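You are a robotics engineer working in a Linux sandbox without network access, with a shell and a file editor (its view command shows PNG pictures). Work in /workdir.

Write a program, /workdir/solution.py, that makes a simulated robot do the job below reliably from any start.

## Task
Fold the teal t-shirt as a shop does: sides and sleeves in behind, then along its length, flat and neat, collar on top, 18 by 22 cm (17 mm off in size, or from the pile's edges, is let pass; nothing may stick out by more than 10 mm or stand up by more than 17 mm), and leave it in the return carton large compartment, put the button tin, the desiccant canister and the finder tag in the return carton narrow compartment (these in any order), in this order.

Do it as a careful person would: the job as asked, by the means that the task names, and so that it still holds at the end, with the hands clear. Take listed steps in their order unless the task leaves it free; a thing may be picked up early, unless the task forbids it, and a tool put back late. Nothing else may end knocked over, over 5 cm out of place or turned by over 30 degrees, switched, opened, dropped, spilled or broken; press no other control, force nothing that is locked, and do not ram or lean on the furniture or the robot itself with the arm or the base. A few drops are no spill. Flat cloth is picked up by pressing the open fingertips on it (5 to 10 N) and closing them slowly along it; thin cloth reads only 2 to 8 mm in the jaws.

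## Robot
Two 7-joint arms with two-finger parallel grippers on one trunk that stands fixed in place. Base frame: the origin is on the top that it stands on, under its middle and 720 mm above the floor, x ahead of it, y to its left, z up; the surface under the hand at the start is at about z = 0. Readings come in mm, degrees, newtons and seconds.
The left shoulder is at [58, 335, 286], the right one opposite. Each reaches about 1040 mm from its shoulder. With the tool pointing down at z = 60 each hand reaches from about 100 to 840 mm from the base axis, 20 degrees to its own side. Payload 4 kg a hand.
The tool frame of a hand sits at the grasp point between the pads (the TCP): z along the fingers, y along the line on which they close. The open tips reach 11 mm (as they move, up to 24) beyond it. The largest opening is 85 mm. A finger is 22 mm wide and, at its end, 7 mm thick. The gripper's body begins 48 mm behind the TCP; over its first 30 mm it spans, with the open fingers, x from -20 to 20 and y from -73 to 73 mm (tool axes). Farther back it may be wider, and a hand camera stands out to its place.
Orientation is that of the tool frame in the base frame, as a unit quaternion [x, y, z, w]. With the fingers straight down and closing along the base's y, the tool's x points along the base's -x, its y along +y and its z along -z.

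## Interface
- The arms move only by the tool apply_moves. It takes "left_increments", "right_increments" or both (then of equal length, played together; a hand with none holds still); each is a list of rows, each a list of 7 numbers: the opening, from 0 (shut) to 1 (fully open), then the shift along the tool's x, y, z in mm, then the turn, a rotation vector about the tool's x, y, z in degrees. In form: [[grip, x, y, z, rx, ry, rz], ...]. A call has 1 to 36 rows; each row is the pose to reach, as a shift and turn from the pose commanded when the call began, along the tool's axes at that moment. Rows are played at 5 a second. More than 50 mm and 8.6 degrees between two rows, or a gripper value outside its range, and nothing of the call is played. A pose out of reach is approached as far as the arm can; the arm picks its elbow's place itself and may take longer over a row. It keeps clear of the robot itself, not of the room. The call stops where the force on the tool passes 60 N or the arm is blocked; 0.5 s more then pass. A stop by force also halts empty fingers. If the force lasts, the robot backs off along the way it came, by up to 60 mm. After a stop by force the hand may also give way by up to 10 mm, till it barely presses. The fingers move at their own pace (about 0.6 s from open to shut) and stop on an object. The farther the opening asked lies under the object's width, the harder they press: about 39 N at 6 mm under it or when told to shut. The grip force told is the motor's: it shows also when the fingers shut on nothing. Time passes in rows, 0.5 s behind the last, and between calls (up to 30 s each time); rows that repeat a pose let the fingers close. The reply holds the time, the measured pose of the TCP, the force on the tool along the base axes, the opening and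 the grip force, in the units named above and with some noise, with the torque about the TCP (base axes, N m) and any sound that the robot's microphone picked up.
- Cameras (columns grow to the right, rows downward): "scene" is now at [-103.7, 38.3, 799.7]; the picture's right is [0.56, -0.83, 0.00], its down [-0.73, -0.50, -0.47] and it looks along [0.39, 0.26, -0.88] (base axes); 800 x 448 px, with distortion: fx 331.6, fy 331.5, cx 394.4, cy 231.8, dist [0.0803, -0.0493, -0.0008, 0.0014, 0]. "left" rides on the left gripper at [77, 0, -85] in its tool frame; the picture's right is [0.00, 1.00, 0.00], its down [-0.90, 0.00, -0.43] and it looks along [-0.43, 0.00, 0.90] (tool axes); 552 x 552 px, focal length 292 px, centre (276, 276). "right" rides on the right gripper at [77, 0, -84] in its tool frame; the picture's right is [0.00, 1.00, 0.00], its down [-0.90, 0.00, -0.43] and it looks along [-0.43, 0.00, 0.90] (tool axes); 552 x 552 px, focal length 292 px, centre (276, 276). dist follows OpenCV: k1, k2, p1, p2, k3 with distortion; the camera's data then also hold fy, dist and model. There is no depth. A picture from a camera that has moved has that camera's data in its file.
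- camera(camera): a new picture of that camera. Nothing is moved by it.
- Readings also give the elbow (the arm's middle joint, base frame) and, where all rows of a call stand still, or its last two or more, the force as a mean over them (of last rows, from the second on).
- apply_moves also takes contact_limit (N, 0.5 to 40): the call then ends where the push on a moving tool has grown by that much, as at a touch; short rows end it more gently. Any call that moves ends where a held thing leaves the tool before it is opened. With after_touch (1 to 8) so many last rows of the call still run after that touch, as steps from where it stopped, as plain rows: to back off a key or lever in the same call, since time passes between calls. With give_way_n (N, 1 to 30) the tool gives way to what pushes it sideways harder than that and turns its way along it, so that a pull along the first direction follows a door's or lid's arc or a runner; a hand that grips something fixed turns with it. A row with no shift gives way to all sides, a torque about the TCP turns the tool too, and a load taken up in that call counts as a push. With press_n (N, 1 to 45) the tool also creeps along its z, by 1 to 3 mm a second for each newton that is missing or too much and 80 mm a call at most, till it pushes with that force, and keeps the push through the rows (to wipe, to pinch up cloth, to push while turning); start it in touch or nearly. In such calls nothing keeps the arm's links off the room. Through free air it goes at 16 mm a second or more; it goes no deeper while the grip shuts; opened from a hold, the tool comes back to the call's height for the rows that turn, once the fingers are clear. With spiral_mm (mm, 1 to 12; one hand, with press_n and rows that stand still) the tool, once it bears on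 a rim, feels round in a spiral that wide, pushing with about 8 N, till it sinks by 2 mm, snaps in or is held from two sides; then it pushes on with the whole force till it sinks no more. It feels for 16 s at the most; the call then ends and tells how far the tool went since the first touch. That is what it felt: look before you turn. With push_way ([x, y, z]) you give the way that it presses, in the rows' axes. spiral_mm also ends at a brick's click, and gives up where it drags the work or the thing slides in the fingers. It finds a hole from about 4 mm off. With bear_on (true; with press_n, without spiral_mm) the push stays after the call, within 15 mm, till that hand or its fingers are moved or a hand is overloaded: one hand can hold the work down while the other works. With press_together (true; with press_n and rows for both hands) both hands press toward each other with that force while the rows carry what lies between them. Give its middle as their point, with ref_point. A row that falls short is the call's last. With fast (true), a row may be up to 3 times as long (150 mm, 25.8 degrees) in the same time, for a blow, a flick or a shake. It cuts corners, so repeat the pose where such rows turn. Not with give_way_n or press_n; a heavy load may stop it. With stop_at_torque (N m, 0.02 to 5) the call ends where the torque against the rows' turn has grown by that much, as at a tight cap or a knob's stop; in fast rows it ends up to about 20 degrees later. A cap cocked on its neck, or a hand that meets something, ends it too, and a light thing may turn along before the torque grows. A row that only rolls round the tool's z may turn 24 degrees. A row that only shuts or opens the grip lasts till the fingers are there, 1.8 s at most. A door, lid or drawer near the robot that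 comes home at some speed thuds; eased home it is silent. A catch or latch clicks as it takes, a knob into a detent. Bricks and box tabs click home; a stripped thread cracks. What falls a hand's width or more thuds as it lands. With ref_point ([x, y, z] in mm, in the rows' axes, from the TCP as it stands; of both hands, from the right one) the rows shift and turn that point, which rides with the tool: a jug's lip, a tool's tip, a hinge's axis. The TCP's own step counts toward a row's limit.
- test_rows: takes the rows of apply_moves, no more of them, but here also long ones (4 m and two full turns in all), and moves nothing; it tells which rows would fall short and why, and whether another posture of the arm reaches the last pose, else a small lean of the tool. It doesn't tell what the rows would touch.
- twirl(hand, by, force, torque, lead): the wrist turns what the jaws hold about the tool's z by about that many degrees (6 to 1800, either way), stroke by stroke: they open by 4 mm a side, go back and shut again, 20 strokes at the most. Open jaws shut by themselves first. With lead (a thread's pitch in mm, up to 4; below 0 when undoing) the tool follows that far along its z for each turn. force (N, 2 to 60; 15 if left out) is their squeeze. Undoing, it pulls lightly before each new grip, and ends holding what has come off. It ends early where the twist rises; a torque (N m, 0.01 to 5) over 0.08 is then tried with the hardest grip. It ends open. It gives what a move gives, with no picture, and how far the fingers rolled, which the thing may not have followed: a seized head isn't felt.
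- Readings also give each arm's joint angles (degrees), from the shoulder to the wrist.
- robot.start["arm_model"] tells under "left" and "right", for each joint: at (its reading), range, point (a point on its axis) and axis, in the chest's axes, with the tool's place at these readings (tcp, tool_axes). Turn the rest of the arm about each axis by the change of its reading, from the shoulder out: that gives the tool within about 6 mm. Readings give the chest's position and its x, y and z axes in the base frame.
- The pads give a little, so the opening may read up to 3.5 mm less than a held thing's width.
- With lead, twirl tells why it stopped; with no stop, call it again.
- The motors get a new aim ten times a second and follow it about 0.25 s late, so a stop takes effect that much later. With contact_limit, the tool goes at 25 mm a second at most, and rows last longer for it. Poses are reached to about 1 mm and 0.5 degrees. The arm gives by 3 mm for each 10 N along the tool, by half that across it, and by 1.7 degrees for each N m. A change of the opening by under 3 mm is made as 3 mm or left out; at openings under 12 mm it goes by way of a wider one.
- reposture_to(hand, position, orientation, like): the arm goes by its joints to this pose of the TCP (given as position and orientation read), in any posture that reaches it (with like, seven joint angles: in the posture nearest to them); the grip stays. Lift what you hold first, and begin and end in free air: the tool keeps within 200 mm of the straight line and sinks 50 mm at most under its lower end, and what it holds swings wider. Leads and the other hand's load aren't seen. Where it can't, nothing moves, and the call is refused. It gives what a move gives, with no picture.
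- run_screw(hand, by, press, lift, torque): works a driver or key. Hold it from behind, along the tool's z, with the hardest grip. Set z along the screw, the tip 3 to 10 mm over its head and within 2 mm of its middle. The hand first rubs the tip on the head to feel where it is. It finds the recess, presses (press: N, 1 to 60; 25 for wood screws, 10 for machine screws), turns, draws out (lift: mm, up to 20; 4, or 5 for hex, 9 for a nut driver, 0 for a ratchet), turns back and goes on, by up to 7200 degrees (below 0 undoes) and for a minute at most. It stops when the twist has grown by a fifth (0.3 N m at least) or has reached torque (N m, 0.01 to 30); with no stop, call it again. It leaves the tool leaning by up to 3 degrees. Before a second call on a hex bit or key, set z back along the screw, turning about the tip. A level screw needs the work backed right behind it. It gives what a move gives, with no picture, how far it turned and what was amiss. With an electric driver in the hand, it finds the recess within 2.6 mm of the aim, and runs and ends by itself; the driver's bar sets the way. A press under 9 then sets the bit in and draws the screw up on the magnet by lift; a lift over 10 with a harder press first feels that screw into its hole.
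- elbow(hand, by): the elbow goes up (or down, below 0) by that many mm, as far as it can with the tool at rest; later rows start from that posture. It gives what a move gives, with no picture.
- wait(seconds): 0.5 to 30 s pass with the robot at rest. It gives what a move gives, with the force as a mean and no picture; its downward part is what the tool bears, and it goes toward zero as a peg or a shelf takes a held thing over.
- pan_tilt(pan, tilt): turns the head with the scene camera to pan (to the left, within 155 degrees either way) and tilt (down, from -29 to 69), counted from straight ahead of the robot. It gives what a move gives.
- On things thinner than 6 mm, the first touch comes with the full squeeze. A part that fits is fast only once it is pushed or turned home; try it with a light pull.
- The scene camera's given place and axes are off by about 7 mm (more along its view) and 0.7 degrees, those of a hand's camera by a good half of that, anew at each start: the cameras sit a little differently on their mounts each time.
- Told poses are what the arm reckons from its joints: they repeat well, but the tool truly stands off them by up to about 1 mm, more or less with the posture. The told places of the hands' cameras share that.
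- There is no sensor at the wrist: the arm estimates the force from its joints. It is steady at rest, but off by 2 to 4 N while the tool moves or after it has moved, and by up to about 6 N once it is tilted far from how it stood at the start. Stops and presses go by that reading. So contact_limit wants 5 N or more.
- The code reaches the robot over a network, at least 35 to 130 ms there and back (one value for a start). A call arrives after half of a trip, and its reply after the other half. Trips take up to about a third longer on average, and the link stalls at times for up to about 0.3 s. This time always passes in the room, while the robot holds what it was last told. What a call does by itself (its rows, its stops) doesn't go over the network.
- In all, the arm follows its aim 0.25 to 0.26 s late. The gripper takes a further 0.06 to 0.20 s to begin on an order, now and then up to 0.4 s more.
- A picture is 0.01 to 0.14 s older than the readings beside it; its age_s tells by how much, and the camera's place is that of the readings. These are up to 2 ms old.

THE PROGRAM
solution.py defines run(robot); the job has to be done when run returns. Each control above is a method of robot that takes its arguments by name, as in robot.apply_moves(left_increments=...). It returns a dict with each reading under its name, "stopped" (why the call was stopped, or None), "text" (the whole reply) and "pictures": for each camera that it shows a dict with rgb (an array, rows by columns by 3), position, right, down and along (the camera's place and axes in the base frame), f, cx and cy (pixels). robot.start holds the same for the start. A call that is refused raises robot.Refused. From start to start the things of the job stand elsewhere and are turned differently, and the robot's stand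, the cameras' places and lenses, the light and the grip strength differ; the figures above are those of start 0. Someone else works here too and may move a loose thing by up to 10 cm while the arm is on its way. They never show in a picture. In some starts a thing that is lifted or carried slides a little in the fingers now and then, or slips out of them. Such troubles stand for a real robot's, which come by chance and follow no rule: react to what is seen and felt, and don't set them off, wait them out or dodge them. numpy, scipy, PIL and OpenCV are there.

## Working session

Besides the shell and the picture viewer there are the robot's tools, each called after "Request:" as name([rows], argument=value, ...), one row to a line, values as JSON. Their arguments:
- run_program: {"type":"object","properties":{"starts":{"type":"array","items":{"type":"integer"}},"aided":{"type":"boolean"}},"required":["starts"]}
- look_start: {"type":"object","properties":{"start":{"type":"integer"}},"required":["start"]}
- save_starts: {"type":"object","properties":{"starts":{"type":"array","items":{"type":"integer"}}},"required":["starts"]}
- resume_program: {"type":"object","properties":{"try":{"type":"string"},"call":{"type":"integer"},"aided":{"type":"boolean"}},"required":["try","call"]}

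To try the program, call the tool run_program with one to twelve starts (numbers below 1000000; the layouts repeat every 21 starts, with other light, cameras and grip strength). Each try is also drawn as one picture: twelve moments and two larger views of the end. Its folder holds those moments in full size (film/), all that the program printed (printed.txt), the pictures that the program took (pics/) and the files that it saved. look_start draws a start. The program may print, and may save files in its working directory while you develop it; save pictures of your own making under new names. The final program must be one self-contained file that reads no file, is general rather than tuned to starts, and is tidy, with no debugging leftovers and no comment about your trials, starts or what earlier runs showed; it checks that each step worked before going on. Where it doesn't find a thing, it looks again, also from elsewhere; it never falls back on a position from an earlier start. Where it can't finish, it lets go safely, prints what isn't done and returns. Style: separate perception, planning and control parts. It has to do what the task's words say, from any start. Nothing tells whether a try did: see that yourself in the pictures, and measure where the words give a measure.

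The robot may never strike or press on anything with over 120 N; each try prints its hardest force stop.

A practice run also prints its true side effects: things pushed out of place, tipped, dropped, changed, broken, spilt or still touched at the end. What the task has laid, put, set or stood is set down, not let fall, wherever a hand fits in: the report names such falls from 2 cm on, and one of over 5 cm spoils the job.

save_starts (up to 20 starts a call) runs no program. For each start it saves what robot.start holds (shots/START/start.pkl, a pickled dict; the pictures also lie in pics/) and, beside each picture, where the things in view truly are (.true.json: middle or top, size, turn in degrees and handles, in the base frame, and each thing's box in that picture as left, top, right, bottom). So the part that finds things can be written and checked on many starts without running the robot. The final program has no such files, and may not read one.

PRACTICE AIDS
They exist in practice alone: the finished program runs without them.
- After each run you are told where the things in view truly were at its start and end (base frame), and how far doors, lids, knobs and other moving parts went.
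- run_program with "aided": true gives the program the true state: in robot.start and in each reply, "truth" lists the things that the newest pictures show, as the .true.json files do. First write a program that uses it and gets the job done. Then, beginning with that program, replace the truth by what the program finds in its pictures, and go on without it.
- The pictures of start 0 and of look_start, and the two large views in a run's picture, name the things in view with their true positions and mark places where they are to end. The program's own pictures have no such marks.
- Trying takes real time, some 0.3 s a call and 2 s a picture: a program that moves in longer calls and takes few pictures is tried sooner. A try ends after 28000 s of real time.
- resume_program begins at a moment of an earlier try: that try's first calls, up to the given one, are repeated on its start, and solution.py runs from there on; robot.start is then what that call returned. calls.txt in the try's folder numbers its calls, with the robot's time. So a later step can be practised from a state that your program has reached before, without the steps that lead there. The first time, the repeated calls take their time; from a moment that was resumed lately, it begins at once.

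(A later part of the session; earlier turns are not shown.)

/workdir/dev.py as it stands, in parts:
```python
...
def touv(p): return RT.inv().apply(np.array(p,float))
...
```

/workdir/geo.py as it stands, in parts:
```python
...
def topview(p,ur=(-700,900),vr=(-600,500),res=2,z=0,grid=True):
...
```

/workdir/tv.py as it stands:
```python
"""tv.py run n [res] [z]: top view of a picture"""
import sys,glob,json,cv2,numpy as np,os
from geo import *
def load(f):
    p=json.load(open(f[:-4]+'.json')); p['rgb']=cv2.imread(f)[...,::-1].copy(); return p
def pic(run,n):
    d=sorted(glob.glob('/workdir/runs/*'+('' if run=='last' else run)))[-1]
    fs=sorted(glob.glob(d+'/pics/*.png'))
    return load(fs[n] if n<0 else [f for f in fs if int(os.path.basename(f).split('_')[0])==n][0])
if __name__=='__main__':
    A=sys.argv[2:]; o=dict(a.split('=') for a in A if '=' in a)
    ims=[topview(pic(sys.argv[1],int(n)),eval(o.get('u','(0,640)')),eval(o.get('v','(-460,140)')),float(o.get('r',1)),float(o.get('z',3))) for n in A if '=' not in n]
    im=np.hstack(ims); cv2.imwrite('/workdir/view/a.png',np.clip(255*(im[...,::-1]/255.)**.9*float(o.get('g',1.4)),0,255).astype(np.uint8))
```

View /workdir/view/a.png

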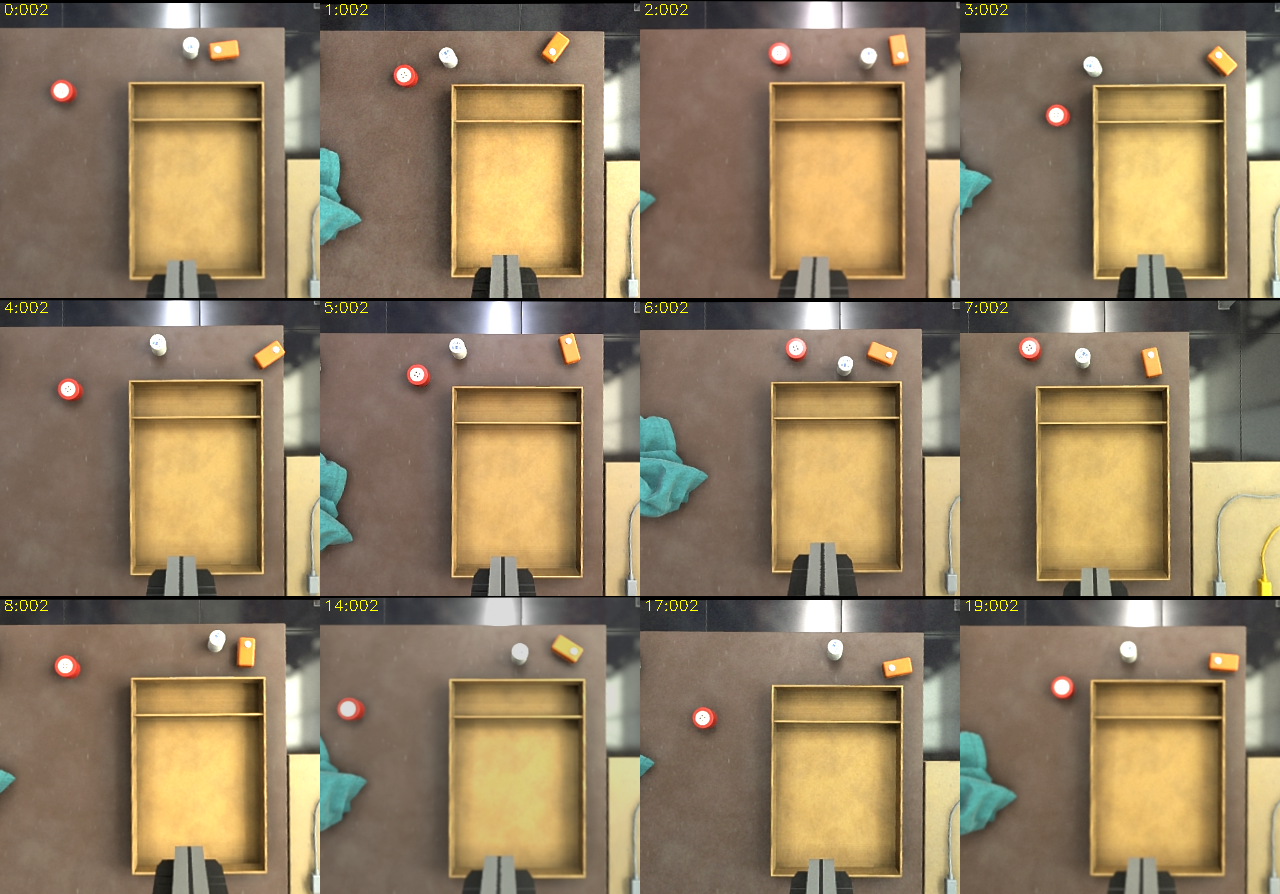

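```bash
cd /workdir && python - <<'E'
import cv2,glob,numpy as np,json
from tv import load
from geo import *
from dev import touv
a=cv2.imread('runs/025_start7/pics/027_left.png'); b=cv2.imread('runs/025_start0/pics/003_scene.png'); c=cv2.imread('runs/025_start7/pics/002_left.png')
b=cv2.resize(b[172:448,300:576],(552,552),interpolation=cv2.INTER_CUBIC)
cv2.imwrite('view/a.png',(255*(np.hstack([a,b,c])/255.)**.75).astype(np.uint8))
for d in sorted(glob.glob('runs/025_*')):
    p=load(d+'/pics/002_left.png'); im=topview(p,(400,900),(-250,250),1,36,False).astype(float)
    y=cv2.GaussianBlur((im[...,0]+im[...,1])/2-im[...,2],(0,0),.8); m=(y>.45*np.percentile(y,90)).astype(np.uint8)
    n,l,st,_=cv2.connectedComponentsWithStats(cv2.morphologyEx(m,cv2.MORPH_CLOSE,np.ones((3,3)))); k=1+np.argmax(st[1:,4]); r=cv2.minAreaRect(np.argwhere(l==k)[:,::-1].astype(np.float32))
    print(d[-7:],np.round([r[0][0]+400,250-r[0][1],*sorted(r[1]),(r[2]+45)%90-45],1),p['f'],np.median(im.reshape(-1,3),0))
p=load('runs/025_start7/pics/027_left.png'); print({k:v for k,v in p.items() if k!='rgb'},touv(p['position']))
E
```

```text
_start0 [ 6.831e+02 -1.350e+01  2.320e+02  3.362e+02 -3.000e-01] 292.3 [96. 83. 68.]
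_start1 [684. -14. 226. 328.   0.] 292.3 [73. 62. 51.]
start14 [684.  -16.5 234.  339.    0. ] 292.3 [156. 138. 112.]
start17 [ 6.831e+02 -2.070e+01  2.250e+02  3.264e+02  3.000e-01] 292.3 [98. 86. 69.]
start19 [684.5 -16.  231.  334.    0. ] 292.3 [100.  86.  66.]
_start2 [684. -13. 232. 336.   0.] 292.3 [115.  94.  76.]
_start3 [ 6.884e+02 -1.550e+01  2.284e+02  3.320e+02 -3.000e-01] 292.3 [92. 82. 68.]
_start4 [ 6.827e+02 -1.130e+01  2.290e+02  3.320e+02 -4.000e-01] 292.3 [85. 73. 59.]
_start5 [684.  -19.5 224.  325.    0. ] 292.3 [101.  85.  73.]
_start6 [ 6.831e+02 -1.080e+01  2.238e+02  3.253e+02 -3.000e-01] 292.3 [114.  99.  82.]
_start7 [ 5.886e+02 -2.130e+01  2.285e+02  3.326e+02 -2.000e-01] 292.3 [136. 118.  89.]
_start8 [ 6.865e+02 -1.200e+01  2.317e+02  3.364e+02 -5.000e-01] 292.3 [89. 74. 60.]
{'position': [317.9, 106.7, 521.6], 'right': [-0.706, -0.7082, -0.0023], 'down': [-0.6832, 0.6803, 0.2653], 'along': [-0.1863, 0.1889, -0.9642], 'f': 292.3, 'cx': 276.0, 'cy': 276.0, 'age_s': 0.028} [ 300.23753929 -149.34095219  521.6       ]
```

View /workdir/view/a.png

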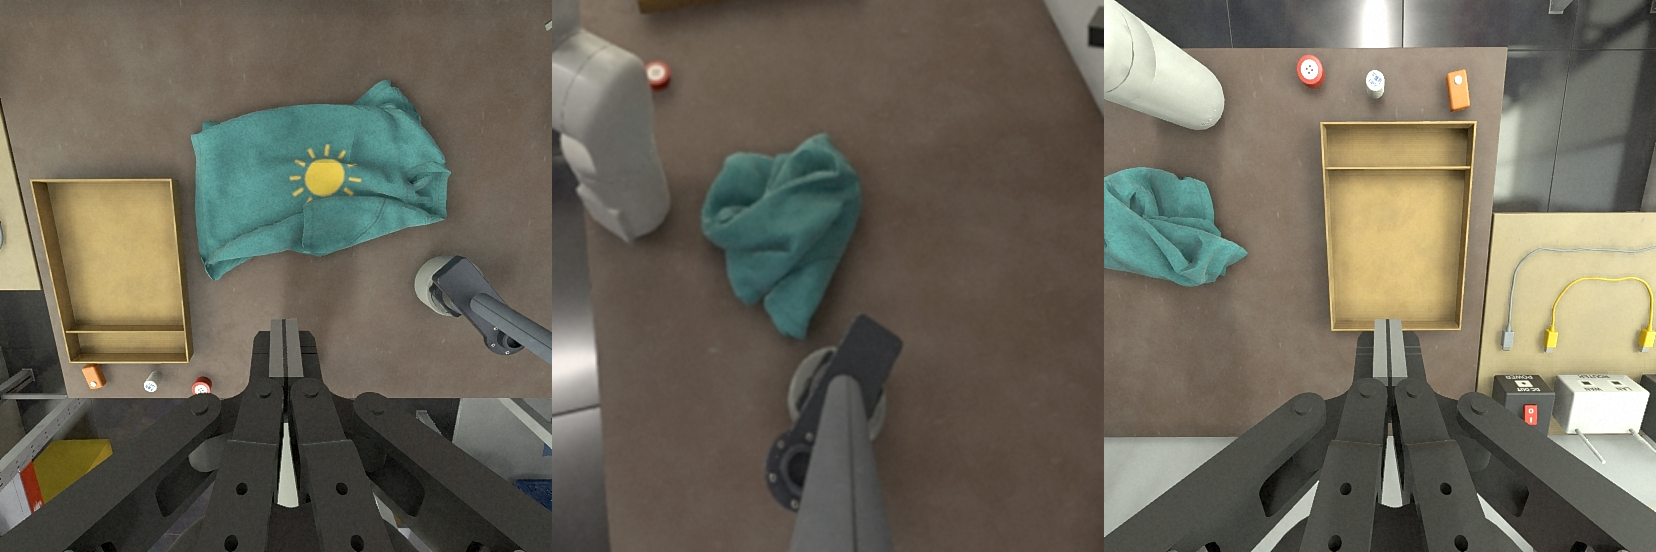

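```bash
cd /workdir && ls && cat dev.py
```

```text
__pycache__
aided.py
dev.py
geo.py
grid.py
kin.py
layouts.json
lg.sh
mont.py
pics
runs
shots
show.py
solution.py
st.py
start0
truthlib.py
tv.py
view
import numpy as np, time, pickle, cv2
from scipy.spatial.transform import Rotation as Rot
S=np.sqrt(.5)
RT=Rot.from_euler('z',45,degrees=True)
def uv(u,v,z=0): return np.array([(u-v)*S,(u+v)*S,z])
def touv(p): return RT.inv().apply(np.array(p,float))
DOWN=Rot.from_quat([1,0,0,0])
def unit(a): a=np.radians(a); return np.array([np.cos(a),np.sin(a)])
def heading(d): return float(np.degrees(np.arctan2(d[1],d[0])))
def P(u,v,z,cam,lean=0,toward=0):
    """pose vector in the table frame: position, heading of the camera side, lean vector"""
    return np.r_[u,v,z,cam,lean*unit(toward)]
def rot(p):
    return Rot.from_rotvec(np.radians([p[5],-p[4],0]))*Rot.from_euler('z',p[3],degrees=True)*DOWN
SH={'left':np.array([278.,196.]),'right':np.array([-190.,-281.])}
def unrot(R,near):
    z=R.apply([0,0,1]); a=np.degrees(np.arccos(np.clip(-z[2],-1,1))); l=z[:2]/max(np.linalg.norm(z[:2]),1e-9)*a
    x=(Rot.from_rotvec(np.radians([l[1],-l[0],0])).inv()*R).apply([1,0,0])
    return np.r_[near+(heading(x)-near+180)%360-180,l]
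def tip(g): return float(np.interp(g,[0,.25,.5,.75,1],[24.7,24.7,22.6,18.8,12.3]))
def log(*a):
    with open('log.txt','a') as f: print(' '.join(map(str,a)).replace(', ',','),file=f)
def layout(start):
    import json
    t=[t for t in start['truth'] if 'shirt' in t['name']][0]
    return int(np.argmin(np.linalg.norm(np.array(json.load(open('/workdir/layouts.json')))-(t['centre'][:2]+t['neck'][:2]),axis=1)))
WALL=-448
_g=np.arange(-120,121,3.); LE=np.stack(np.meshgrid(_g,_g),-1).reshape(-1,2); LE=LE[np.hypot(*LE.T)<=120]
_R=Rot.from_rotvec(np.radians(np.c_[LE[:,1],-LE[:,0],0*LE[:,0]])).as_matrix()
def excess(h,p,cam,R):
    """how far (mm) the arm breaks its limits, for each lean"""
    M=R@(Rot.from_euler('z',cam,degrees=True)*DOWN).as_matrix(); X,Y,Z=M[...,0],M[...,1],M[...,2]
    Sh=np.r_[SH[h],286]; W=p-311*Z; w=W-Sh; d=np.linalg.norm(w,axis=-1); r=np.hypot(w[:,0],w[:,1])
    up=np.arctan2(w[:,2],r)+np.arccos(np.clip((421**2+d*d-314**2)/(2*421*d),-1,1))
    E=Sh+421*np.c_[np.cos(up)*w[:,0]/r,np.cos(up)*w[:,1]/r,np.sin(up)]
    f=W-E; bend=np.degrees(np.arccos(np.clip((f*Z).sum(1)/np.linalg.norm(f,axis=1),-1,1)))
    tz=(Z[:,0]*w[:,0]+Z[:,1]*w[:,1])/r; tf=(f[:,0]*w[:,0]+f[:,1]*w[:,1])/r; sb=np.degrees(np.arctan2(tf,-f[:,2])-np.arctan2(tz,-Z[:,2]))
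    bad=[3*(18-sb)*(h=='right')*(p[1]<-230),272-d,d-716,3*(bend-108),WALL+95-W[:,1],WALL+100-E[:,1],-290-E[:,0],85-W[:,2],150-r]
    for x,y,z in [(x,y,-48) for x in(-20,20) for y in(-70,70)]+[(x,y,-110) for x in(-42,42) for y in(-62,62)]+[(98,y,-85) for y in(-20,20)]+[(x,y,-170) for x in(-45,85) for y in(-48,48)]:
        q=p+x*X+y*Y+z*Z
        bad+=[WALL+12-q[:,1],12-q[:,2],62-np.hypot(q[:,0],q[:,1]),np.minimum(350-q[:,2],65-np.hypot(q[:,0]-276,q[:,1]-191))]
    return np.clip(np.array(bad),0,None).sum(0)
def Q(h,u,v,z,cam,lean=0,toward=None):
    p=np.array([u,v,z],float); pref=lean*unit(heading(p[:2]-SH[h]) if toward is None else toward)
    if excess(h,p,cam,Rot.from_rotvec(np.radians([[pref[1],-pref[0],0]])).as_matrix())[0]==0: return np.r_[p,cam,pref]
    e=excess(h,p,cam,_R); i=np.argmin(e*5+np.linalg.norm(LE-pref,axis=1))
    if e[i]>2: log('UNREACHABLE',h,p,cam,round(e[i]))
    return np.r_[p,cam,LE[i]]
class Stop(Exception): pass
class Bot:
    def __init__(s,robot):
        s.r=robot; s.last=robot.start; s.t0=time.time()
        s.grip={h:(1.0 if s.last[h+'_width']>80 else (0.0 if s.last[h+'_width']<12 else s.last[h+'_width']/85)) for h in('left','right')}
        s.cmd={}; s.n=0; s.truth=None
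        for h in SH: s.sync(h)
        s.settruth(s.last)
    def settruth(s,r):
        for t in r.get('truth',[]):
            if 'shirt' in t['name']:
                s.truth=dict(c=touv(t['centre']),k=touv(t['own_corners']),neck=touv(t['neck']),box=touv(t['corners']),top=t['top_z'],open=t['lies_open'])
    def meas(s,h,near=None):
        p=touv(s.last[h+'_position'])
        if near is None:
            q=s.last[h+'_joint angles']; near=heading(p[:2]-SH[h])+(-q[6] if h=='left' else q[6])
        return np.r_[p,unrot(RT.inv()*Rot.from_quat(s.last[h+'_orientation']),near)]
    def sync(s,h): s.cmd[h]=s.meas(h,s.cmd[h][3] if h in s.cmd else None)
    def note(s,r,tag=''):
        s.last=r; s.n+=1
        f=lambda h:f"{h[0].upper()} {np.round(s.meas(h,s.cmd[h][3])).astype(int).tolist()} w{r[h+'_width']} F{np.round(r[h+'_ft_force']).astype(int).tolist()}"
        log(f"[{s.n} {time.time()-s.t0:4.0f} t={r['time']}] {tag} {f('left')} | {f('right')} {(r['stopped'] or '')[:90]}")
        with open('joints.txt','a') as f: print(s.n,tag,*[f"{h[0].upper()} q{np.round(r[h+'_joint angles']).astype(int).tolist()} e{np.round(touv(r[h+'_elbow'])).astype(int).tolist()}".replace(' ','') for h in SH],file=f)
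        for l in r['text'].split('\n'):
            if ':' not in l[:28] and 'allow a turn' not in l and not l.startswith('stopped'): log('   NOTE',l[:150])
        return r
    def path(s,tag='',step=40,astep=8,hold=0,**kw):
        """left=[pose or (pose,grip)], right=[...]: equal numbers of waypoints"""
        hands=[h for h in SH if h in kw]; W={h:kw.pop(h) for h in hands}
        cur={h:np.r_[s.cmd[h],s.grip[h]] for h in hands}; seq={h:[] for h in hands}
        for k in range(len(W[hands[0]])):
            n=1; nx={}
            for h in hands:
                w=W[h][k]; p,g=w if isinstance(w,tuple) else (w,None)
                nx[h]=np.r_[cur[h][:6] if p is None else p,cur[h][6] if g is None else g]; d=nx[h]-cur[h]
                n=max(n,int(np.ceil(np.linalg.norm(d[:3])/step-1e-6)),int(np.ceil(np.linalg.norm(d[3:6])/astep-1e-6)))
            for h in hands:
                seq[h]+=[cur[h]+(nx[h]-cur[h])*i/n for i in range(1,n+1)]; cur[h]=nx[h]
        for h in hands: seq[h]+= [seq[h][-1]]*hold
        return s.play(seq,tag,**kw)
    def play(s,seq,tag='',**kw):
        hands=list(seq); N=len(seq[hands[0]])
        for a in range(0,N,36):
            args={}
            for h in hands:
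                p0=s.cmd[h][:3]; Ri=rot(s.cmd[h]).inv()
                args[h+'_increments']=[[float(np.clip(p[6],0,1)),*map(float,Ri.apply(p[:3]-p0)),*map(float,(Ri*rot(p)).as_rotvec(degrees=True))] for p in seq[h][a:a+36]]
                e=seq[h][a:a+36][-1]; s.cmd[h]=e[:6].copy(); s.grip[h]=e[6]
            r=s.note(s.r.apply_moves(**args,**kw),tag)
            for h in hands:
                m=s.meas(h,s.cmd[h][3]); d=m-s.cmd[h]
                if r['stopped'] or 'press_n' in kw or np.linalg.norm(d[:3])>6 or np.linalg.norm(d[3:])>3:
                    if not r['stopped'] and 'press_n' not in kw: log('   SHORT',h,np.round(d), r[h+'_joint angles'], )
                    s.cmd[h]=m
            if r['stopped'] and 'contact_limit' not in kw: raise Stop(r['stopped'])
            if r['stopped']: break
        return r
    def go(s,h,p=None,g=None,**kw): return s.path(**{h:[(p,g)]},**kw)
    def at(s,h,**k):
        p=s.cmd[h].copy()
        for a,x in k.items(): p['uvzc'.index(a[-1])]=x+(p['uvzc'.index(a[-1])] if a[0]=='d' else 0)
        return p
    def cam(s,c):
        r=s.r.camera(camera=c); s.n+=1; s.settruth(r)
        if s.truth: t=s.truth; log(f'   [{s.n}] {c}',np.round(t['k']).astype(int).tolist(),'neck',np.round(t['neck']).astype(int).tolist(),'top',t['top'],'open',t['open'])
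        return r['pictures'][c]
    def head(s,pan,tilt): s.note(s.r.pan_tilt(pan=pan,tilt=tilt),'head')
    def pinch(s,g=0.45,above=60,dz=0,**T):
        """T: hand -> pose whose position is the place of the finger tips on the table"""
        def tcp(p,gg,z):
            q=p.copy(); q[2]=z; q[:3]-=rot(p).apply([0,0,tip(gg)]); q[2]+=11*np.sin(np.radians(np.hypot(*p[4:6]))); return q
        s.path(tag='pinch',step=25,**{h:[(tcp(p,g,above),g),(tcp(p,g,p[2]+8),g),(tcp(p,g,p[2]-1+dz),g),(None,None)] for h,p in T.items()})
        return s.path(tag='close',**{h:[(tcp(p,x,p[2]-1+dz+.3*(i%2)),x) for i,x in enumerate((g*.8,g*.6,g*.4,g*.2,0,0,0))] for h,p in T.items()})
    def release(s,hands=('left','right'),g=.5,up=110):
        s.path(tag='release',step=45,**{h:[(s.at(h,dz=1),g/2),(s.at(h,dz=3),g),s.at(h,dz=5),s.at(h,dz=up)] for h in hands})
    def look(s,right=(90,-330,200)):
        s.path(tag='look',step=48,left=[(Q('left',320,-60,400,-90,25),0)],right=[Q('right',*right,s.cmd['right'][3])])
        return s.cam('left')
from geo import project
from scipy import ndimage as ndi
class Map:
    """top view of a picture, 1 mm a cell"""
    def __init__(s,pic,z=3,u=(-100,860),v=(-470,270)):
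        s.u0,s.v0=u[0],v[0]; U,V=np.meshgrid(np.arange(*u),np.arange(*v))
        q=np.nan_to_num(project(pic,np.stack([(U-V)*S,(U+V)*S,0*U+z],-1)),nan=-10).astype(np.float32)
        s.rgb=cv2.remap(pic['rgb'],q[...,0],q[...,1],cv2.INTER_LINEAR)
        f=cv2.GaussianBlur(s.rgb.astype(np.float32),(0,0),1); t=((f[...,1]+f[...,2])/2-f[...,0])
        m=(t>0.2*f.mean(-1)+4)&(f[...,1]>.8*f[...,2]); lab,n=ndi.label(cv2.morphologyEx(m.astype(np.uint8),cv2.MORPH_OPEN,np.ones((3,3))))
        s.mask=ndi.binary_fill_holes(lab==1+np.argmax(np.bincount(lab.ravel())[1:]))
        r,c=np.nonzero(s.mask); s.pts=np.c_[c+s.u0,r+s.v0].astype(float)
    def row(s,v,w=4): p=s.pts[abs(s.pts[:,1]-v)<=w]; return (p[:,0].min(),p[:,0].max()) if len(p) else (np.nan,np.nan)
    def col(s,u,w=4): p=s.pts[abs(s.pts[:,0]-u)<=w]; return (p[:,1].min(),p[:,1].max()) if len(p) else (np.nan,np.nan)
def view_pose(h,u,v,H=520,cam=-90):
    p=P(0,0,0,cam,10,cam); p[:3]=np.array([u,v,H])-rot(p).apply([77,0,-85]); return p
def look(s,at=(300,-180),H=520,right=(60,-330,220)):
    s.path(tag='look',step=48,left=[(view_pose('left',*at,H),0)],right=[Q('right',*right,s.cmd['right'][3])])
    return Map(s.cam('left'))
Bot.look=look
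def finger(p,g,side):
    """TCP pose that puts the tip of the pad on this side (+1: tool y) at p's position"""
    q=p.copy(); R=rot(p); q[:3]-=R.apply([0,side*g*42.5,tip(g)]); q[2]+=11*abs(R.apply([1,0,0])[2])+max(0,side*g*85*R.apply([0,1,0])[2]); return q
def edge_pinch(s,g=.45,rows=4,above=45,**T):
    """T: hand -> (pose of the inner pad's tip, inward direction); the inner finger stays while the outer one sweeps in"""
    W={};C={}
    for h,(p,n) in T.items():
        side=np.sign(rot(p).apply([0,1,0])[:2]@n); up=lambda d:p+[0,0,d,0,0,0]
        W[h]=[(finger(up(above),g,side),g),finger(up(9),g,side),finger(p,g,side)]
        x=np.r_[rot(p).apply([1,0,0])[:2],0,0,0,0]
        C[h]=[(finger(p,a,side),a) for a in np.linspace(g,0,rows+1)[1:]]
    s.path(tag='down',step=45,**W); return s.path(tag='close',**C)
Bot.edge_pinch=edge_pinch
def variant():
    """next number from a counter shared by the runs of one batch"""
    import os
    for i in range(100):
        try: os.close(os.open(f'/tmp/var/{i}',os.O_CREAT|os.O_EXCL)); log('VARIANT',i,time.strftime('%X')); return i
        except FileExistsError: pass
def near_cam(h,p,axis,pref):
    """camera heading along this axis (either way) within the wrist's range and nearest to pref"""
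    a=heading(np.array(p[:2])-SH[h]); c=[x for x in (axis+180*k for k in range(-3,4)) if abs(x-a)<150]
    return min(c,key=lambda x:abs(x-pref))
```

```bash
cd /workdir && cat aided.py && cat solution.py && cat kin.py && cat geo.py
```

```text
from dev import *
def n2(d): d=np.array(d[:2],float); return d/np.linalg.norm(d)
def first(b):
    t=b.truth; d=n2(t['neck']-t['c']); s=t['neck'][:2]-10*d
    b.head(20,64)
    b.path(step=48,right=[(Q('right',*s,130,heading(d)),0.5)],left=[Q('left',540,80,330,-120,30)])
    b.pinch(g=.5,right=P(*s,4,heading(d)))
    b.path(step=42,right=[Q('right',s[0],s[1]-30,200,10),Q('right',340,-200,420,10),Q('right',370,-200,620,10,55)],
           left=[(None,None),(None,None),(Q('left',480,-30,190,-120,65),.8)],tag='lift',hold=2)
    b.cam('scene'); b.cam('left'); t=b.truth
    i=int(np.argmin(t['k'][:2,2])); k=t['k'][i]+[0,0,14]; d=np.r_[unit(-120),0]
    b.path(step=35,left=[P(*(k-d*70),-120,70,-120),P(*(k-d*3),-120,70,-120),(None,None),(P(*(k-d*2),-120,70,-120),0),P(*(k-d*3),-120,70,-120),P(*(k-d*2),-120,70,-120),P(*(k-d*3),-120,70,-120)],tag='catch')
    L=np.linalg.norm(b.cmd['right'][:3]-k)-25; ul=500; ur=ul-L; log('corner',i,'length',L)
    v0,v1=(-330,10) if i==1 else (-20,-350)
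    b.path(step=42,right=[Q('right',250,-180,450,10),Q('right',ur+10,v0,350,10)],left=[Q('left',500,-180,300,-120,45),Q('left',ul,v0,350,-120,15)],tag='spread')
    b.cam('scene')
    b.path(step=42,right=[Q('right',ur+10,v0+(v1-v0)*.15,300,10),Q('right',ur+10,v1,40,10)],left=[Q('left',ul,v0+(v1-v0)*.15,300,-120,15),Q('left',ul,v1,35,-120,15)],tag='lay')
    b.release(); b.look()
def hem(b,inset=(14,20)):
    k=b.truth['k']; d=n2(k[1]-k[0]); n=np.array([-d[1],d[0]]); n*=np.sign(n@(b.truth['c']-k[0])[:2])
    L=k[1,:2]-inset[0]*d+inset[1]*n; R=k[0,:2]+inset[0]*d+inset[1]*n; c=heading(d)
    b.path(step=48,left=[(Q('left',*L,110,c),.45)],right=[(Q('right',*R,110,c),.45)])
    b.edge_pinch(left=(Q('left',*L,0,c),n),right=(Q('right',*R,0,c),n))
def pair(b,pts,c=300,half=148,**k):
    return b.path(left=[Q('left',c+half,v,z,0,l,-90) for v,z,l in pts],right=[Q('right',c-half,v,z,0,l,-90) for v,z,l in pts],**k)

def report(m):
    v0,v1=m.pts[:,1].min(),m.pts[:,1].max(); u0,u1=m.pts[:,0].min(),m.pts[:,0].max()
    log('   extent u',u0,u1,'v',v0,v1,'rows',[(int(v),)+tuple(map(int,m.row(v))) for v in np.linspace(v1-15,v0+35,7)])
def side(b,m,sg,c,half=90,d=20,lift=.75,tilt=25,zend=8):
    """sg=+1: the +u side"""
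    vh=m.col(c+sg*130)[1]; n=np.array([-sg,0.]); T={}; A={}
    for h,v in (('left',vh-16),('right',vh-318)):
        e=m.row(v,9)[sg>0]-sg*d; T[h]=(Q(h,e,v,0,-90 if h=='left' else 90),n); A[h]=(e,v)
    b.path(step=48,**{h:[(T[h][0]+[0,0,120,0,0,0],.45)] for h in T})
    b.edge_pinch(**T)
    W={}
    for h,(e,v) in A.items():
        f=c+sg*half; r=abs(e-f); W[h]=[]
        for a in np.radians([25,55,90,125,155,180]):
            p=Q(h,f+sg*r*np.cos(a),v,r*lift*np.sin(a)+zend*a/np.pi+2+24,T[h][0][3],tilt*a/np.pi,90-90*sg); p[2]-=24
            W[h].append(finger(p,0,0))
    b.path(tag='fold',step=30,**W)
    b.release(g=.35,up=80)

def QL(h,u,v,z,cam,lu,lv):
    """finger tip pose with a preferred lean"""
    p=Q(h,u,v,z+24,cam,np.hypot(lu,lv),heading((lu,lv))); p[2]-=24; return p
def length(b,m,c,x=62,d=24,lift=.8,zend=22,tilt=25):
    T={};A={}
    for h,sg in(('left',1),('right',-1)):
        v0,v1=m.col(c+sg*x); T[h]=(QL(h,c+sg*x,v1-d,2,0,-sg*15,0),np.array([0,-1.])); A[h]=(sg,v0,v1)
    b.path(step=48,**{h:[(T[h][0]+[0,0,130,0,0,0],.5)] for h in T})
    b.edge_pinch(g=.5,**T); W={}
    for h,(sg,v0,v1) in A.items():
        a0,a1=v1-d,v0+d-6; W[h]=[]
        for a in np.radians([20,45,70,90,110,135,160,180]):
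            r=(a0-a1)/2; W[h].append(finger(QL(h,c+sg*x,(a0+a1)/2+r*np.cos(a),r*lift*np.sin(a)+zend*a/np.pi+2,0,-sg*15,0),0,0))
    b.path(tag='length',step=35,**W); b.cam('scene')
    b.release(g=.4,up=90)
def stereo(b,at,H=330):
    for du in(-70,70):
        b.path(tag='view',step=48,left=[(view_pose('left',at[0]+du,at[1],H),0)]); b.cam('left')

def carry(b,c,vp,cu=680,vend=38,x=62,g=.6,zp=3):
    LU={'left':-8,'right':10}; SG={'left':1,'right':-1}
    T={h:(QL(h,c+SG[h]*x,vp,zp,0,LU[h],-6),np.array([0,1.])) for h in SG}
    b.path(step=48,**{h:[(T[h][0]+[0,0,130,0,0,0],g)] for h in T})
    b.edge_pinch(g=g,rows=6,**T)
    f=lambda pts:{h:[finger(QL(h,u+SG[h]*x,v,z,0,LU[h],0),0,0) for u,v,z in pts] for h in SG}
    b.path(tag='lift',step=35,**f([(c,vp+15,60),(c,vp+60,170),(c,vp+110,275)])); b.cam('scene')
    b.path(tag='carry',step=40,hold=2,**f([(cu,vend-185,275)])); b.cam('scene')
    b.path(tag='lay',step=30,**f([(cu,vend-185,215),(cu,vend-110,140),(cu,vend-25,45),(cu,vend,20)])); b.cam('scene')
    b.release(g=.4,up=90)
def carry2(b,c,ve,cu=680,vend=-140,x=56,g=.55,lean=20,d=20,lv_end=0):
    LU={'left':-8,'right':12}; SG={'left':1,'right':-1}
    def outer(h,v,z,gg):
        p=P(c+SG[h]*x,v,z,0); p[4:]=LU[h],-lean; return finger(p,gg,np.sign(rot(p).apply([0,1,0])[1])),gg
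    w=g*85*np.cos(np.radians(lean)); v0=ve-d+w if lean==0 else ve+10
    b.path(step=48,**{h:[outer(h,v0,120,g)] for h in SG})
    b.path(step=45,tag='down',**{h:[outer(h,v0,40,g),outer(h,v0,10,g),outer(h,v0,0,g)] for h in SG})
    b.path(tag='close',**{h:[outer(h,v0+(ve-d-v0)*k,0,g*(1-k)+.03*k) for k in np.linspace(0,1,7)[1:]]+[(None,0)] for h in SG}); b.cam('scene')
    f=lambda pts:{h:[finger(QL(h,u+SG[h]*x,v,z,0,LU[h],lv),0,0) for u,v,z,lv in pts] for h in SG}
    b.path(tag='lift',step=35,**f([(c,ve-d-25,70,-lean),(c,ve-d-90,170,0),(c,ve-d-100,280,0)])); b.cam('scene')
    b.path(tag='carry',step=40,hold=2,**f([(cu,vend+185,280,0)])); b.cam('scene')
    b.path(tag='lay',step=30,**f([(cu,vend+185,222,0),(cu,vend+110,150,0),(cu,vend+25,50,lv_end),(cu,vend,14,lv_end)]))
    b.release(g=.4,up=90)
def length2(b,m,c,x=64,d=20,lift=.8,zend=22,short=26):
    T={};A={}
    for h,sg in(('left',1),('right',-1)):
        v0,v1=m.col(c+sg*(x+6),3); T[h]=(QL(h,c+sg*x,v0+d,0,0,-sg*8,0),np.array([0,1.])); A[h]=(sg,v0,v1)
    b.path(step=48,**{h:[(T[h][0]+[0,0,130,0,0,0],.4)] for h in T})
    b.edge_pinch(g=.4,**T); W={}
    for h,(sg,v0,v1) in A.items():
        a0,a1=v0+d,v1-short-8; W[h]=[]
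        for a in np.radians([20,45,70,90,110,135,160,180]):
            r=(a0-a1)/2; W[h].append(finger(QL(h,c+sg*x,(a0+a1)/2+r*np.cos(a),abs(r)*lift*np.sin(a)+zend*a/np.pi+2,0,-sg*(8+7*a/np.pi),0),0,0))
    b.path(tag='length',step=35,**W)
    b.release(g=.4,up=90)
def sidelay(b,m,sg,c,cn,way,vh1=45,d=18,ys=328):
    """pinch side sg of the shirt centred at c, lay it centred at cn moving along way*u"""
    vh=m.col(c+sg*130)[1]; n=np.array([-sg,0.]); T={}; X={}; Y={'left':16,'right':ys}
    for h in Y:
        p=m.pts[np.argmax(sg*m.pts[:,0]-.15*abs(m.pts[:,1]-vh+320))]
        if h=='right': Y[h]=vh-p[1]
        e=m.row(vh-Y[h],9)[sg>0]-sg*d; T[h]=(QL(h,e,vh-Y[h],0 if h=='left' else 1,-90 if h=='left' else 90,0,0),n); X[h]=abs(e-c)+d/2
    b.path(step=48,**{h:[(T[h][0]+[0,0,120,0,0,0],.42)] for h in T})
    b.edge_pinch(g=.42,**T)
    def at(h,t,dz=0,lean=0):
        u=cn+way*t
        if h=='left': u=max(u,125)
        return finger(QL(h,u,vh1-Y[h]-(0 if h=='left' else 6),X[h]-t+dz,T[h][0][3],-way*lean,0),0,0)
    up={h:finger(QL(h,c+sg*60,vh-Y[h],X[h]+20,T[h][0][3],0,0),0,0) for h in T}
    b.path(tag='hang',step=42,hold=2,**{h:[up[h],at(h,-100,190),at(h,-270,30)] for h in T}); b.cam('scene')
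    b.path(tag='lay',step=35,**{h:[at(h,-270,-10),at(h,-190,45),at(h,-110,30),at(h,-20,15),at(h,110,3),at(h,X[h]-d/2-6,-3,10)] for h in T})
    b.release(g=.4,up=90)
def tip_of(m,score,r=45):
    p=m.pts[np.argmax(score)]; q=m.pts[np.linalg.norm(m.pts-p,axis=1)<r]; return p,n2(q.mean(0)-p)
def tip_pinch(b,h,p,n,d,g,pref,z=1,**other):
    s=p+d*n; cam=near_cam(h,s,heading(n)+90,pref); T=QL(h,*s,z,cam,0,0)
    b.path(step=48,**{h:[(Q(h,*s,150,cam,np.hypot(*T[4:]),heading(T[4:])),g)]},**other)
    return b.edge_pinch(g=g,above=70,**{h:(T,n)})
import sys; sys.path.insert(0,'/workdir')
from aided import *
def run(robot):
    b=Bot(robot); lay=layout(robot.start); uc=472 if lay==7 else 572; log('layout',lay)
    b.path(step=48,left=[(view_pose('left',uc+88,40,500,90),0)],right=[Q('right',150,-300,250,45)]); b.cam('left')
    m=Map(b.cam('scene'),z=12); t=b.truth
    if lay%3==2: p,n=tip_of(m,-np.linalg.norm(m.pts-(t['k'][3,:2]*2-t['c'][:2]),axis=1))
    if lay%3!=2 or np.hypot(*p)<120: p,n=tip_of(m,np.hypot(*m.pts.T)); log('neck')
    log('tip',p,n.round(2)); b.head(20,64)
    tip_pinch(b,'right',p,n,24,.6,45,left=[Q('left',uc+60,120,380,0)])
    c=b.cmd['right'][3]; u0=uc-72
    b.path(step=45,tag='hang',hold=2,right=[Q('right',p[0],p[1]-20,200,c),Q('right',u0-40,-70,420,30),Q('right',u0,-50,585,30)]); b.cam('scene')
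    e=np.array([max(u0-420,70),-310.]); z=585-np.linalg.norm(e-[u0,-50])
    b.path(step=45,tag='rope',right=[Q('right',*(e+[u0,-50])/2,(585+z)/2,30),Q('right',*e,z,30)],left=[Q('left',uc+60,120,380,-45),Q('left',uc,60,400,-90)])
    b.path(step=48,left=[view_pose('left',u0-90,-110,480)]); m=Map(b.cam('left'))
    p,n=tip_of(m,np.linalg.norm(m.pts-e,axis=1)); L=np.linalg.norm(p+14*n-e)+.75*(z-25); log('tip',p,n.round(2),'L',L)
    tip_pinch(b,'left',p,n,17,.38,-45,z=0); b.cam('left')
    L*=.95; cl=b.cmd['left'][3]; d=np.array([np.cos(.26),np.sin(.26)]); E=np.array([uc-50,-20])
    b.path(step=45,tag='hang',hold=2,left=[Q('left',p[0],p[1]-30,200,cl),Q('left',uc+30,-365,375,cl)],right=[Q('right',e[0]+15,e[1],240,30),Q('right',uc+30-L,-350,375,30)]); b.cam('scene')
    b.path(step=45,tag='lay',left=[Q('left',*(E+[40,-170]),205,cl),Q('left',*E,36,cl)],right=[Q('right',*(E-L*d+[35,-100]),205,30),Q('right',*(E-L*d),45,30)])
    b.release(); m=b.look(at=(300,-150))
import numpy as np
from scipy.spatial.transform import Rotation as Rot
def rodr(a,t):
    K=np.array([[0,-a[2],a[1]],[a[2],0,-a[0]],[-a[1],a[0],0]]); return np.eye(3)+np.sin(t)*K+(1-np.cos(t))*K@K
class Arm:
    def __init__(s,start,h):
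        m=start['arm_model'][h]; c=np.array(start['chest position'])
        s.at=np.array(m['at']); s.rng=np.array(m['range']); s.pt=np.array(m['point'])+c
        s.ax=np.array(m['axis']); s.ax/=np.linalg.norm(s.ax,axis=1)[:,None]; s.tcp=np.array(m['tcp'])+c; s.R=np.array(m['tool_axes']).T
    def fk(s,q):
        R=np.eye(3); t=np.zeros(3); P=[];A=[]
        for i in range(7):
            P.append(R@s.pt[i]+t); A.append(R@s.ax[i])
            Ri=rodr(s.ax[i],np.radians(q[i]-s.at[i])); t=R@(s.pt[i]-Ri@s.pt[i])+t; R=R@Ri
        return R@s.tcp+t,R@s.R,np.array(P),np.array(A)
    def ik(s,p,R,q0=None,it=80):
        q=np.array(s.at if q0 is None else q0,float); R=R.as_matrix()
        for _ in range(it):
            pp,RR,P,A=s.fk(q)
            e=np.r_[p-pp,300*Rot.from_matrix(R@RR.T).as_rotvec()]
            if np.linalg.norm(e)<.5: break
            J=np.vstack([np.cross(A,pp-P).T,300*A.T]); e=e*min(1,60/np.linalg.norm(e))
            W=np.ones(7)
            for _ in range(3):
                dq=np.degrees(W*(J.T@np.linalg.solve((J*W)@J.T+100*np.eye(6),e)))
                bad=((q+dq<s.rng[:,0])|(q+dq>s.rng[:,1]))&(W>0.01)
                if not bad.any(): break
                W[bad]=0.001
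            q=np.clip(q+dq,*s.rng.T)
        pp,RR,P,A=s.fk(q)
        return q,np.linalg.norm(np.r_[p-pp,300*Rot.from_matrix(R@RR.T).as_rotvec()]),P
import numpy as np, cv2
def project(p, P):
    P=np.asarray(P,float); d=P-np.asarray(p['position'])
    x=d@np.asarray(p['right']); y=d@np.asarray(p['down']); z=d@np.asarray(p['along'])
    z=np.where(z<1,np.nan,z)
    x=x/z;y=y/z
    if p.get('dist') is not None:
        k1,k2,p1,p2,k3=p['dist']; r2=x*x+y*y
        r2=np.where(r2>2.5,np.nan,r2)
        k=1+k1*r2+k2*r2**2+k3*r2**3
        x,y=x*k+2*p1*x*y+p2*(r2+2*x*x), y*k+p1*(r2+2*y*y)+2*p2*x*y
    return np.stack([p['f']*x+p['cx'],p.get('fy',p['f'])*y+p['cy']],-1)
S=np.sqrt(.5)
def topview(p,ur=(-700,900),vr=(-600,500),res=2,z=0,grid=True):
    # u along the table (right), v across (up)
    u=np.arange(ur[0],ur[1],res); v=np.arange(vr[1],vr[0],-res)
    U,V=np.meshgrid(u,v)
    P=np.stack([(U-V)*S,(U+V)*S,np.full_like(U,z,dtype=float)],-1)
    q=np.nan_to_num(project(p,P),nan=-10).astype(np.float32)
    im=cv2.remap(p['rgb'],q[...,0],q[...,1],cv2.INTER_LINEAR)
    if grid:
        for a in range(int(np.ceil(ur[0]/100))*100,ur[1],100):
            c=int((a-ur[0])/res); im[::4,c]=(255,255,0); cv2.putText(im,str(a),(c+2,12),0,.35,(255,255,0))
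        for a in range(int(np.floor(vr[0]/100))*100+100,vr[1]+1,100):
            r=int((vr[1]-a)/res); im[r,::4]=(255,255,0); cv2.putText(im,str(a),(2,r-2),0,.35,(255,255,0))
    return im
```

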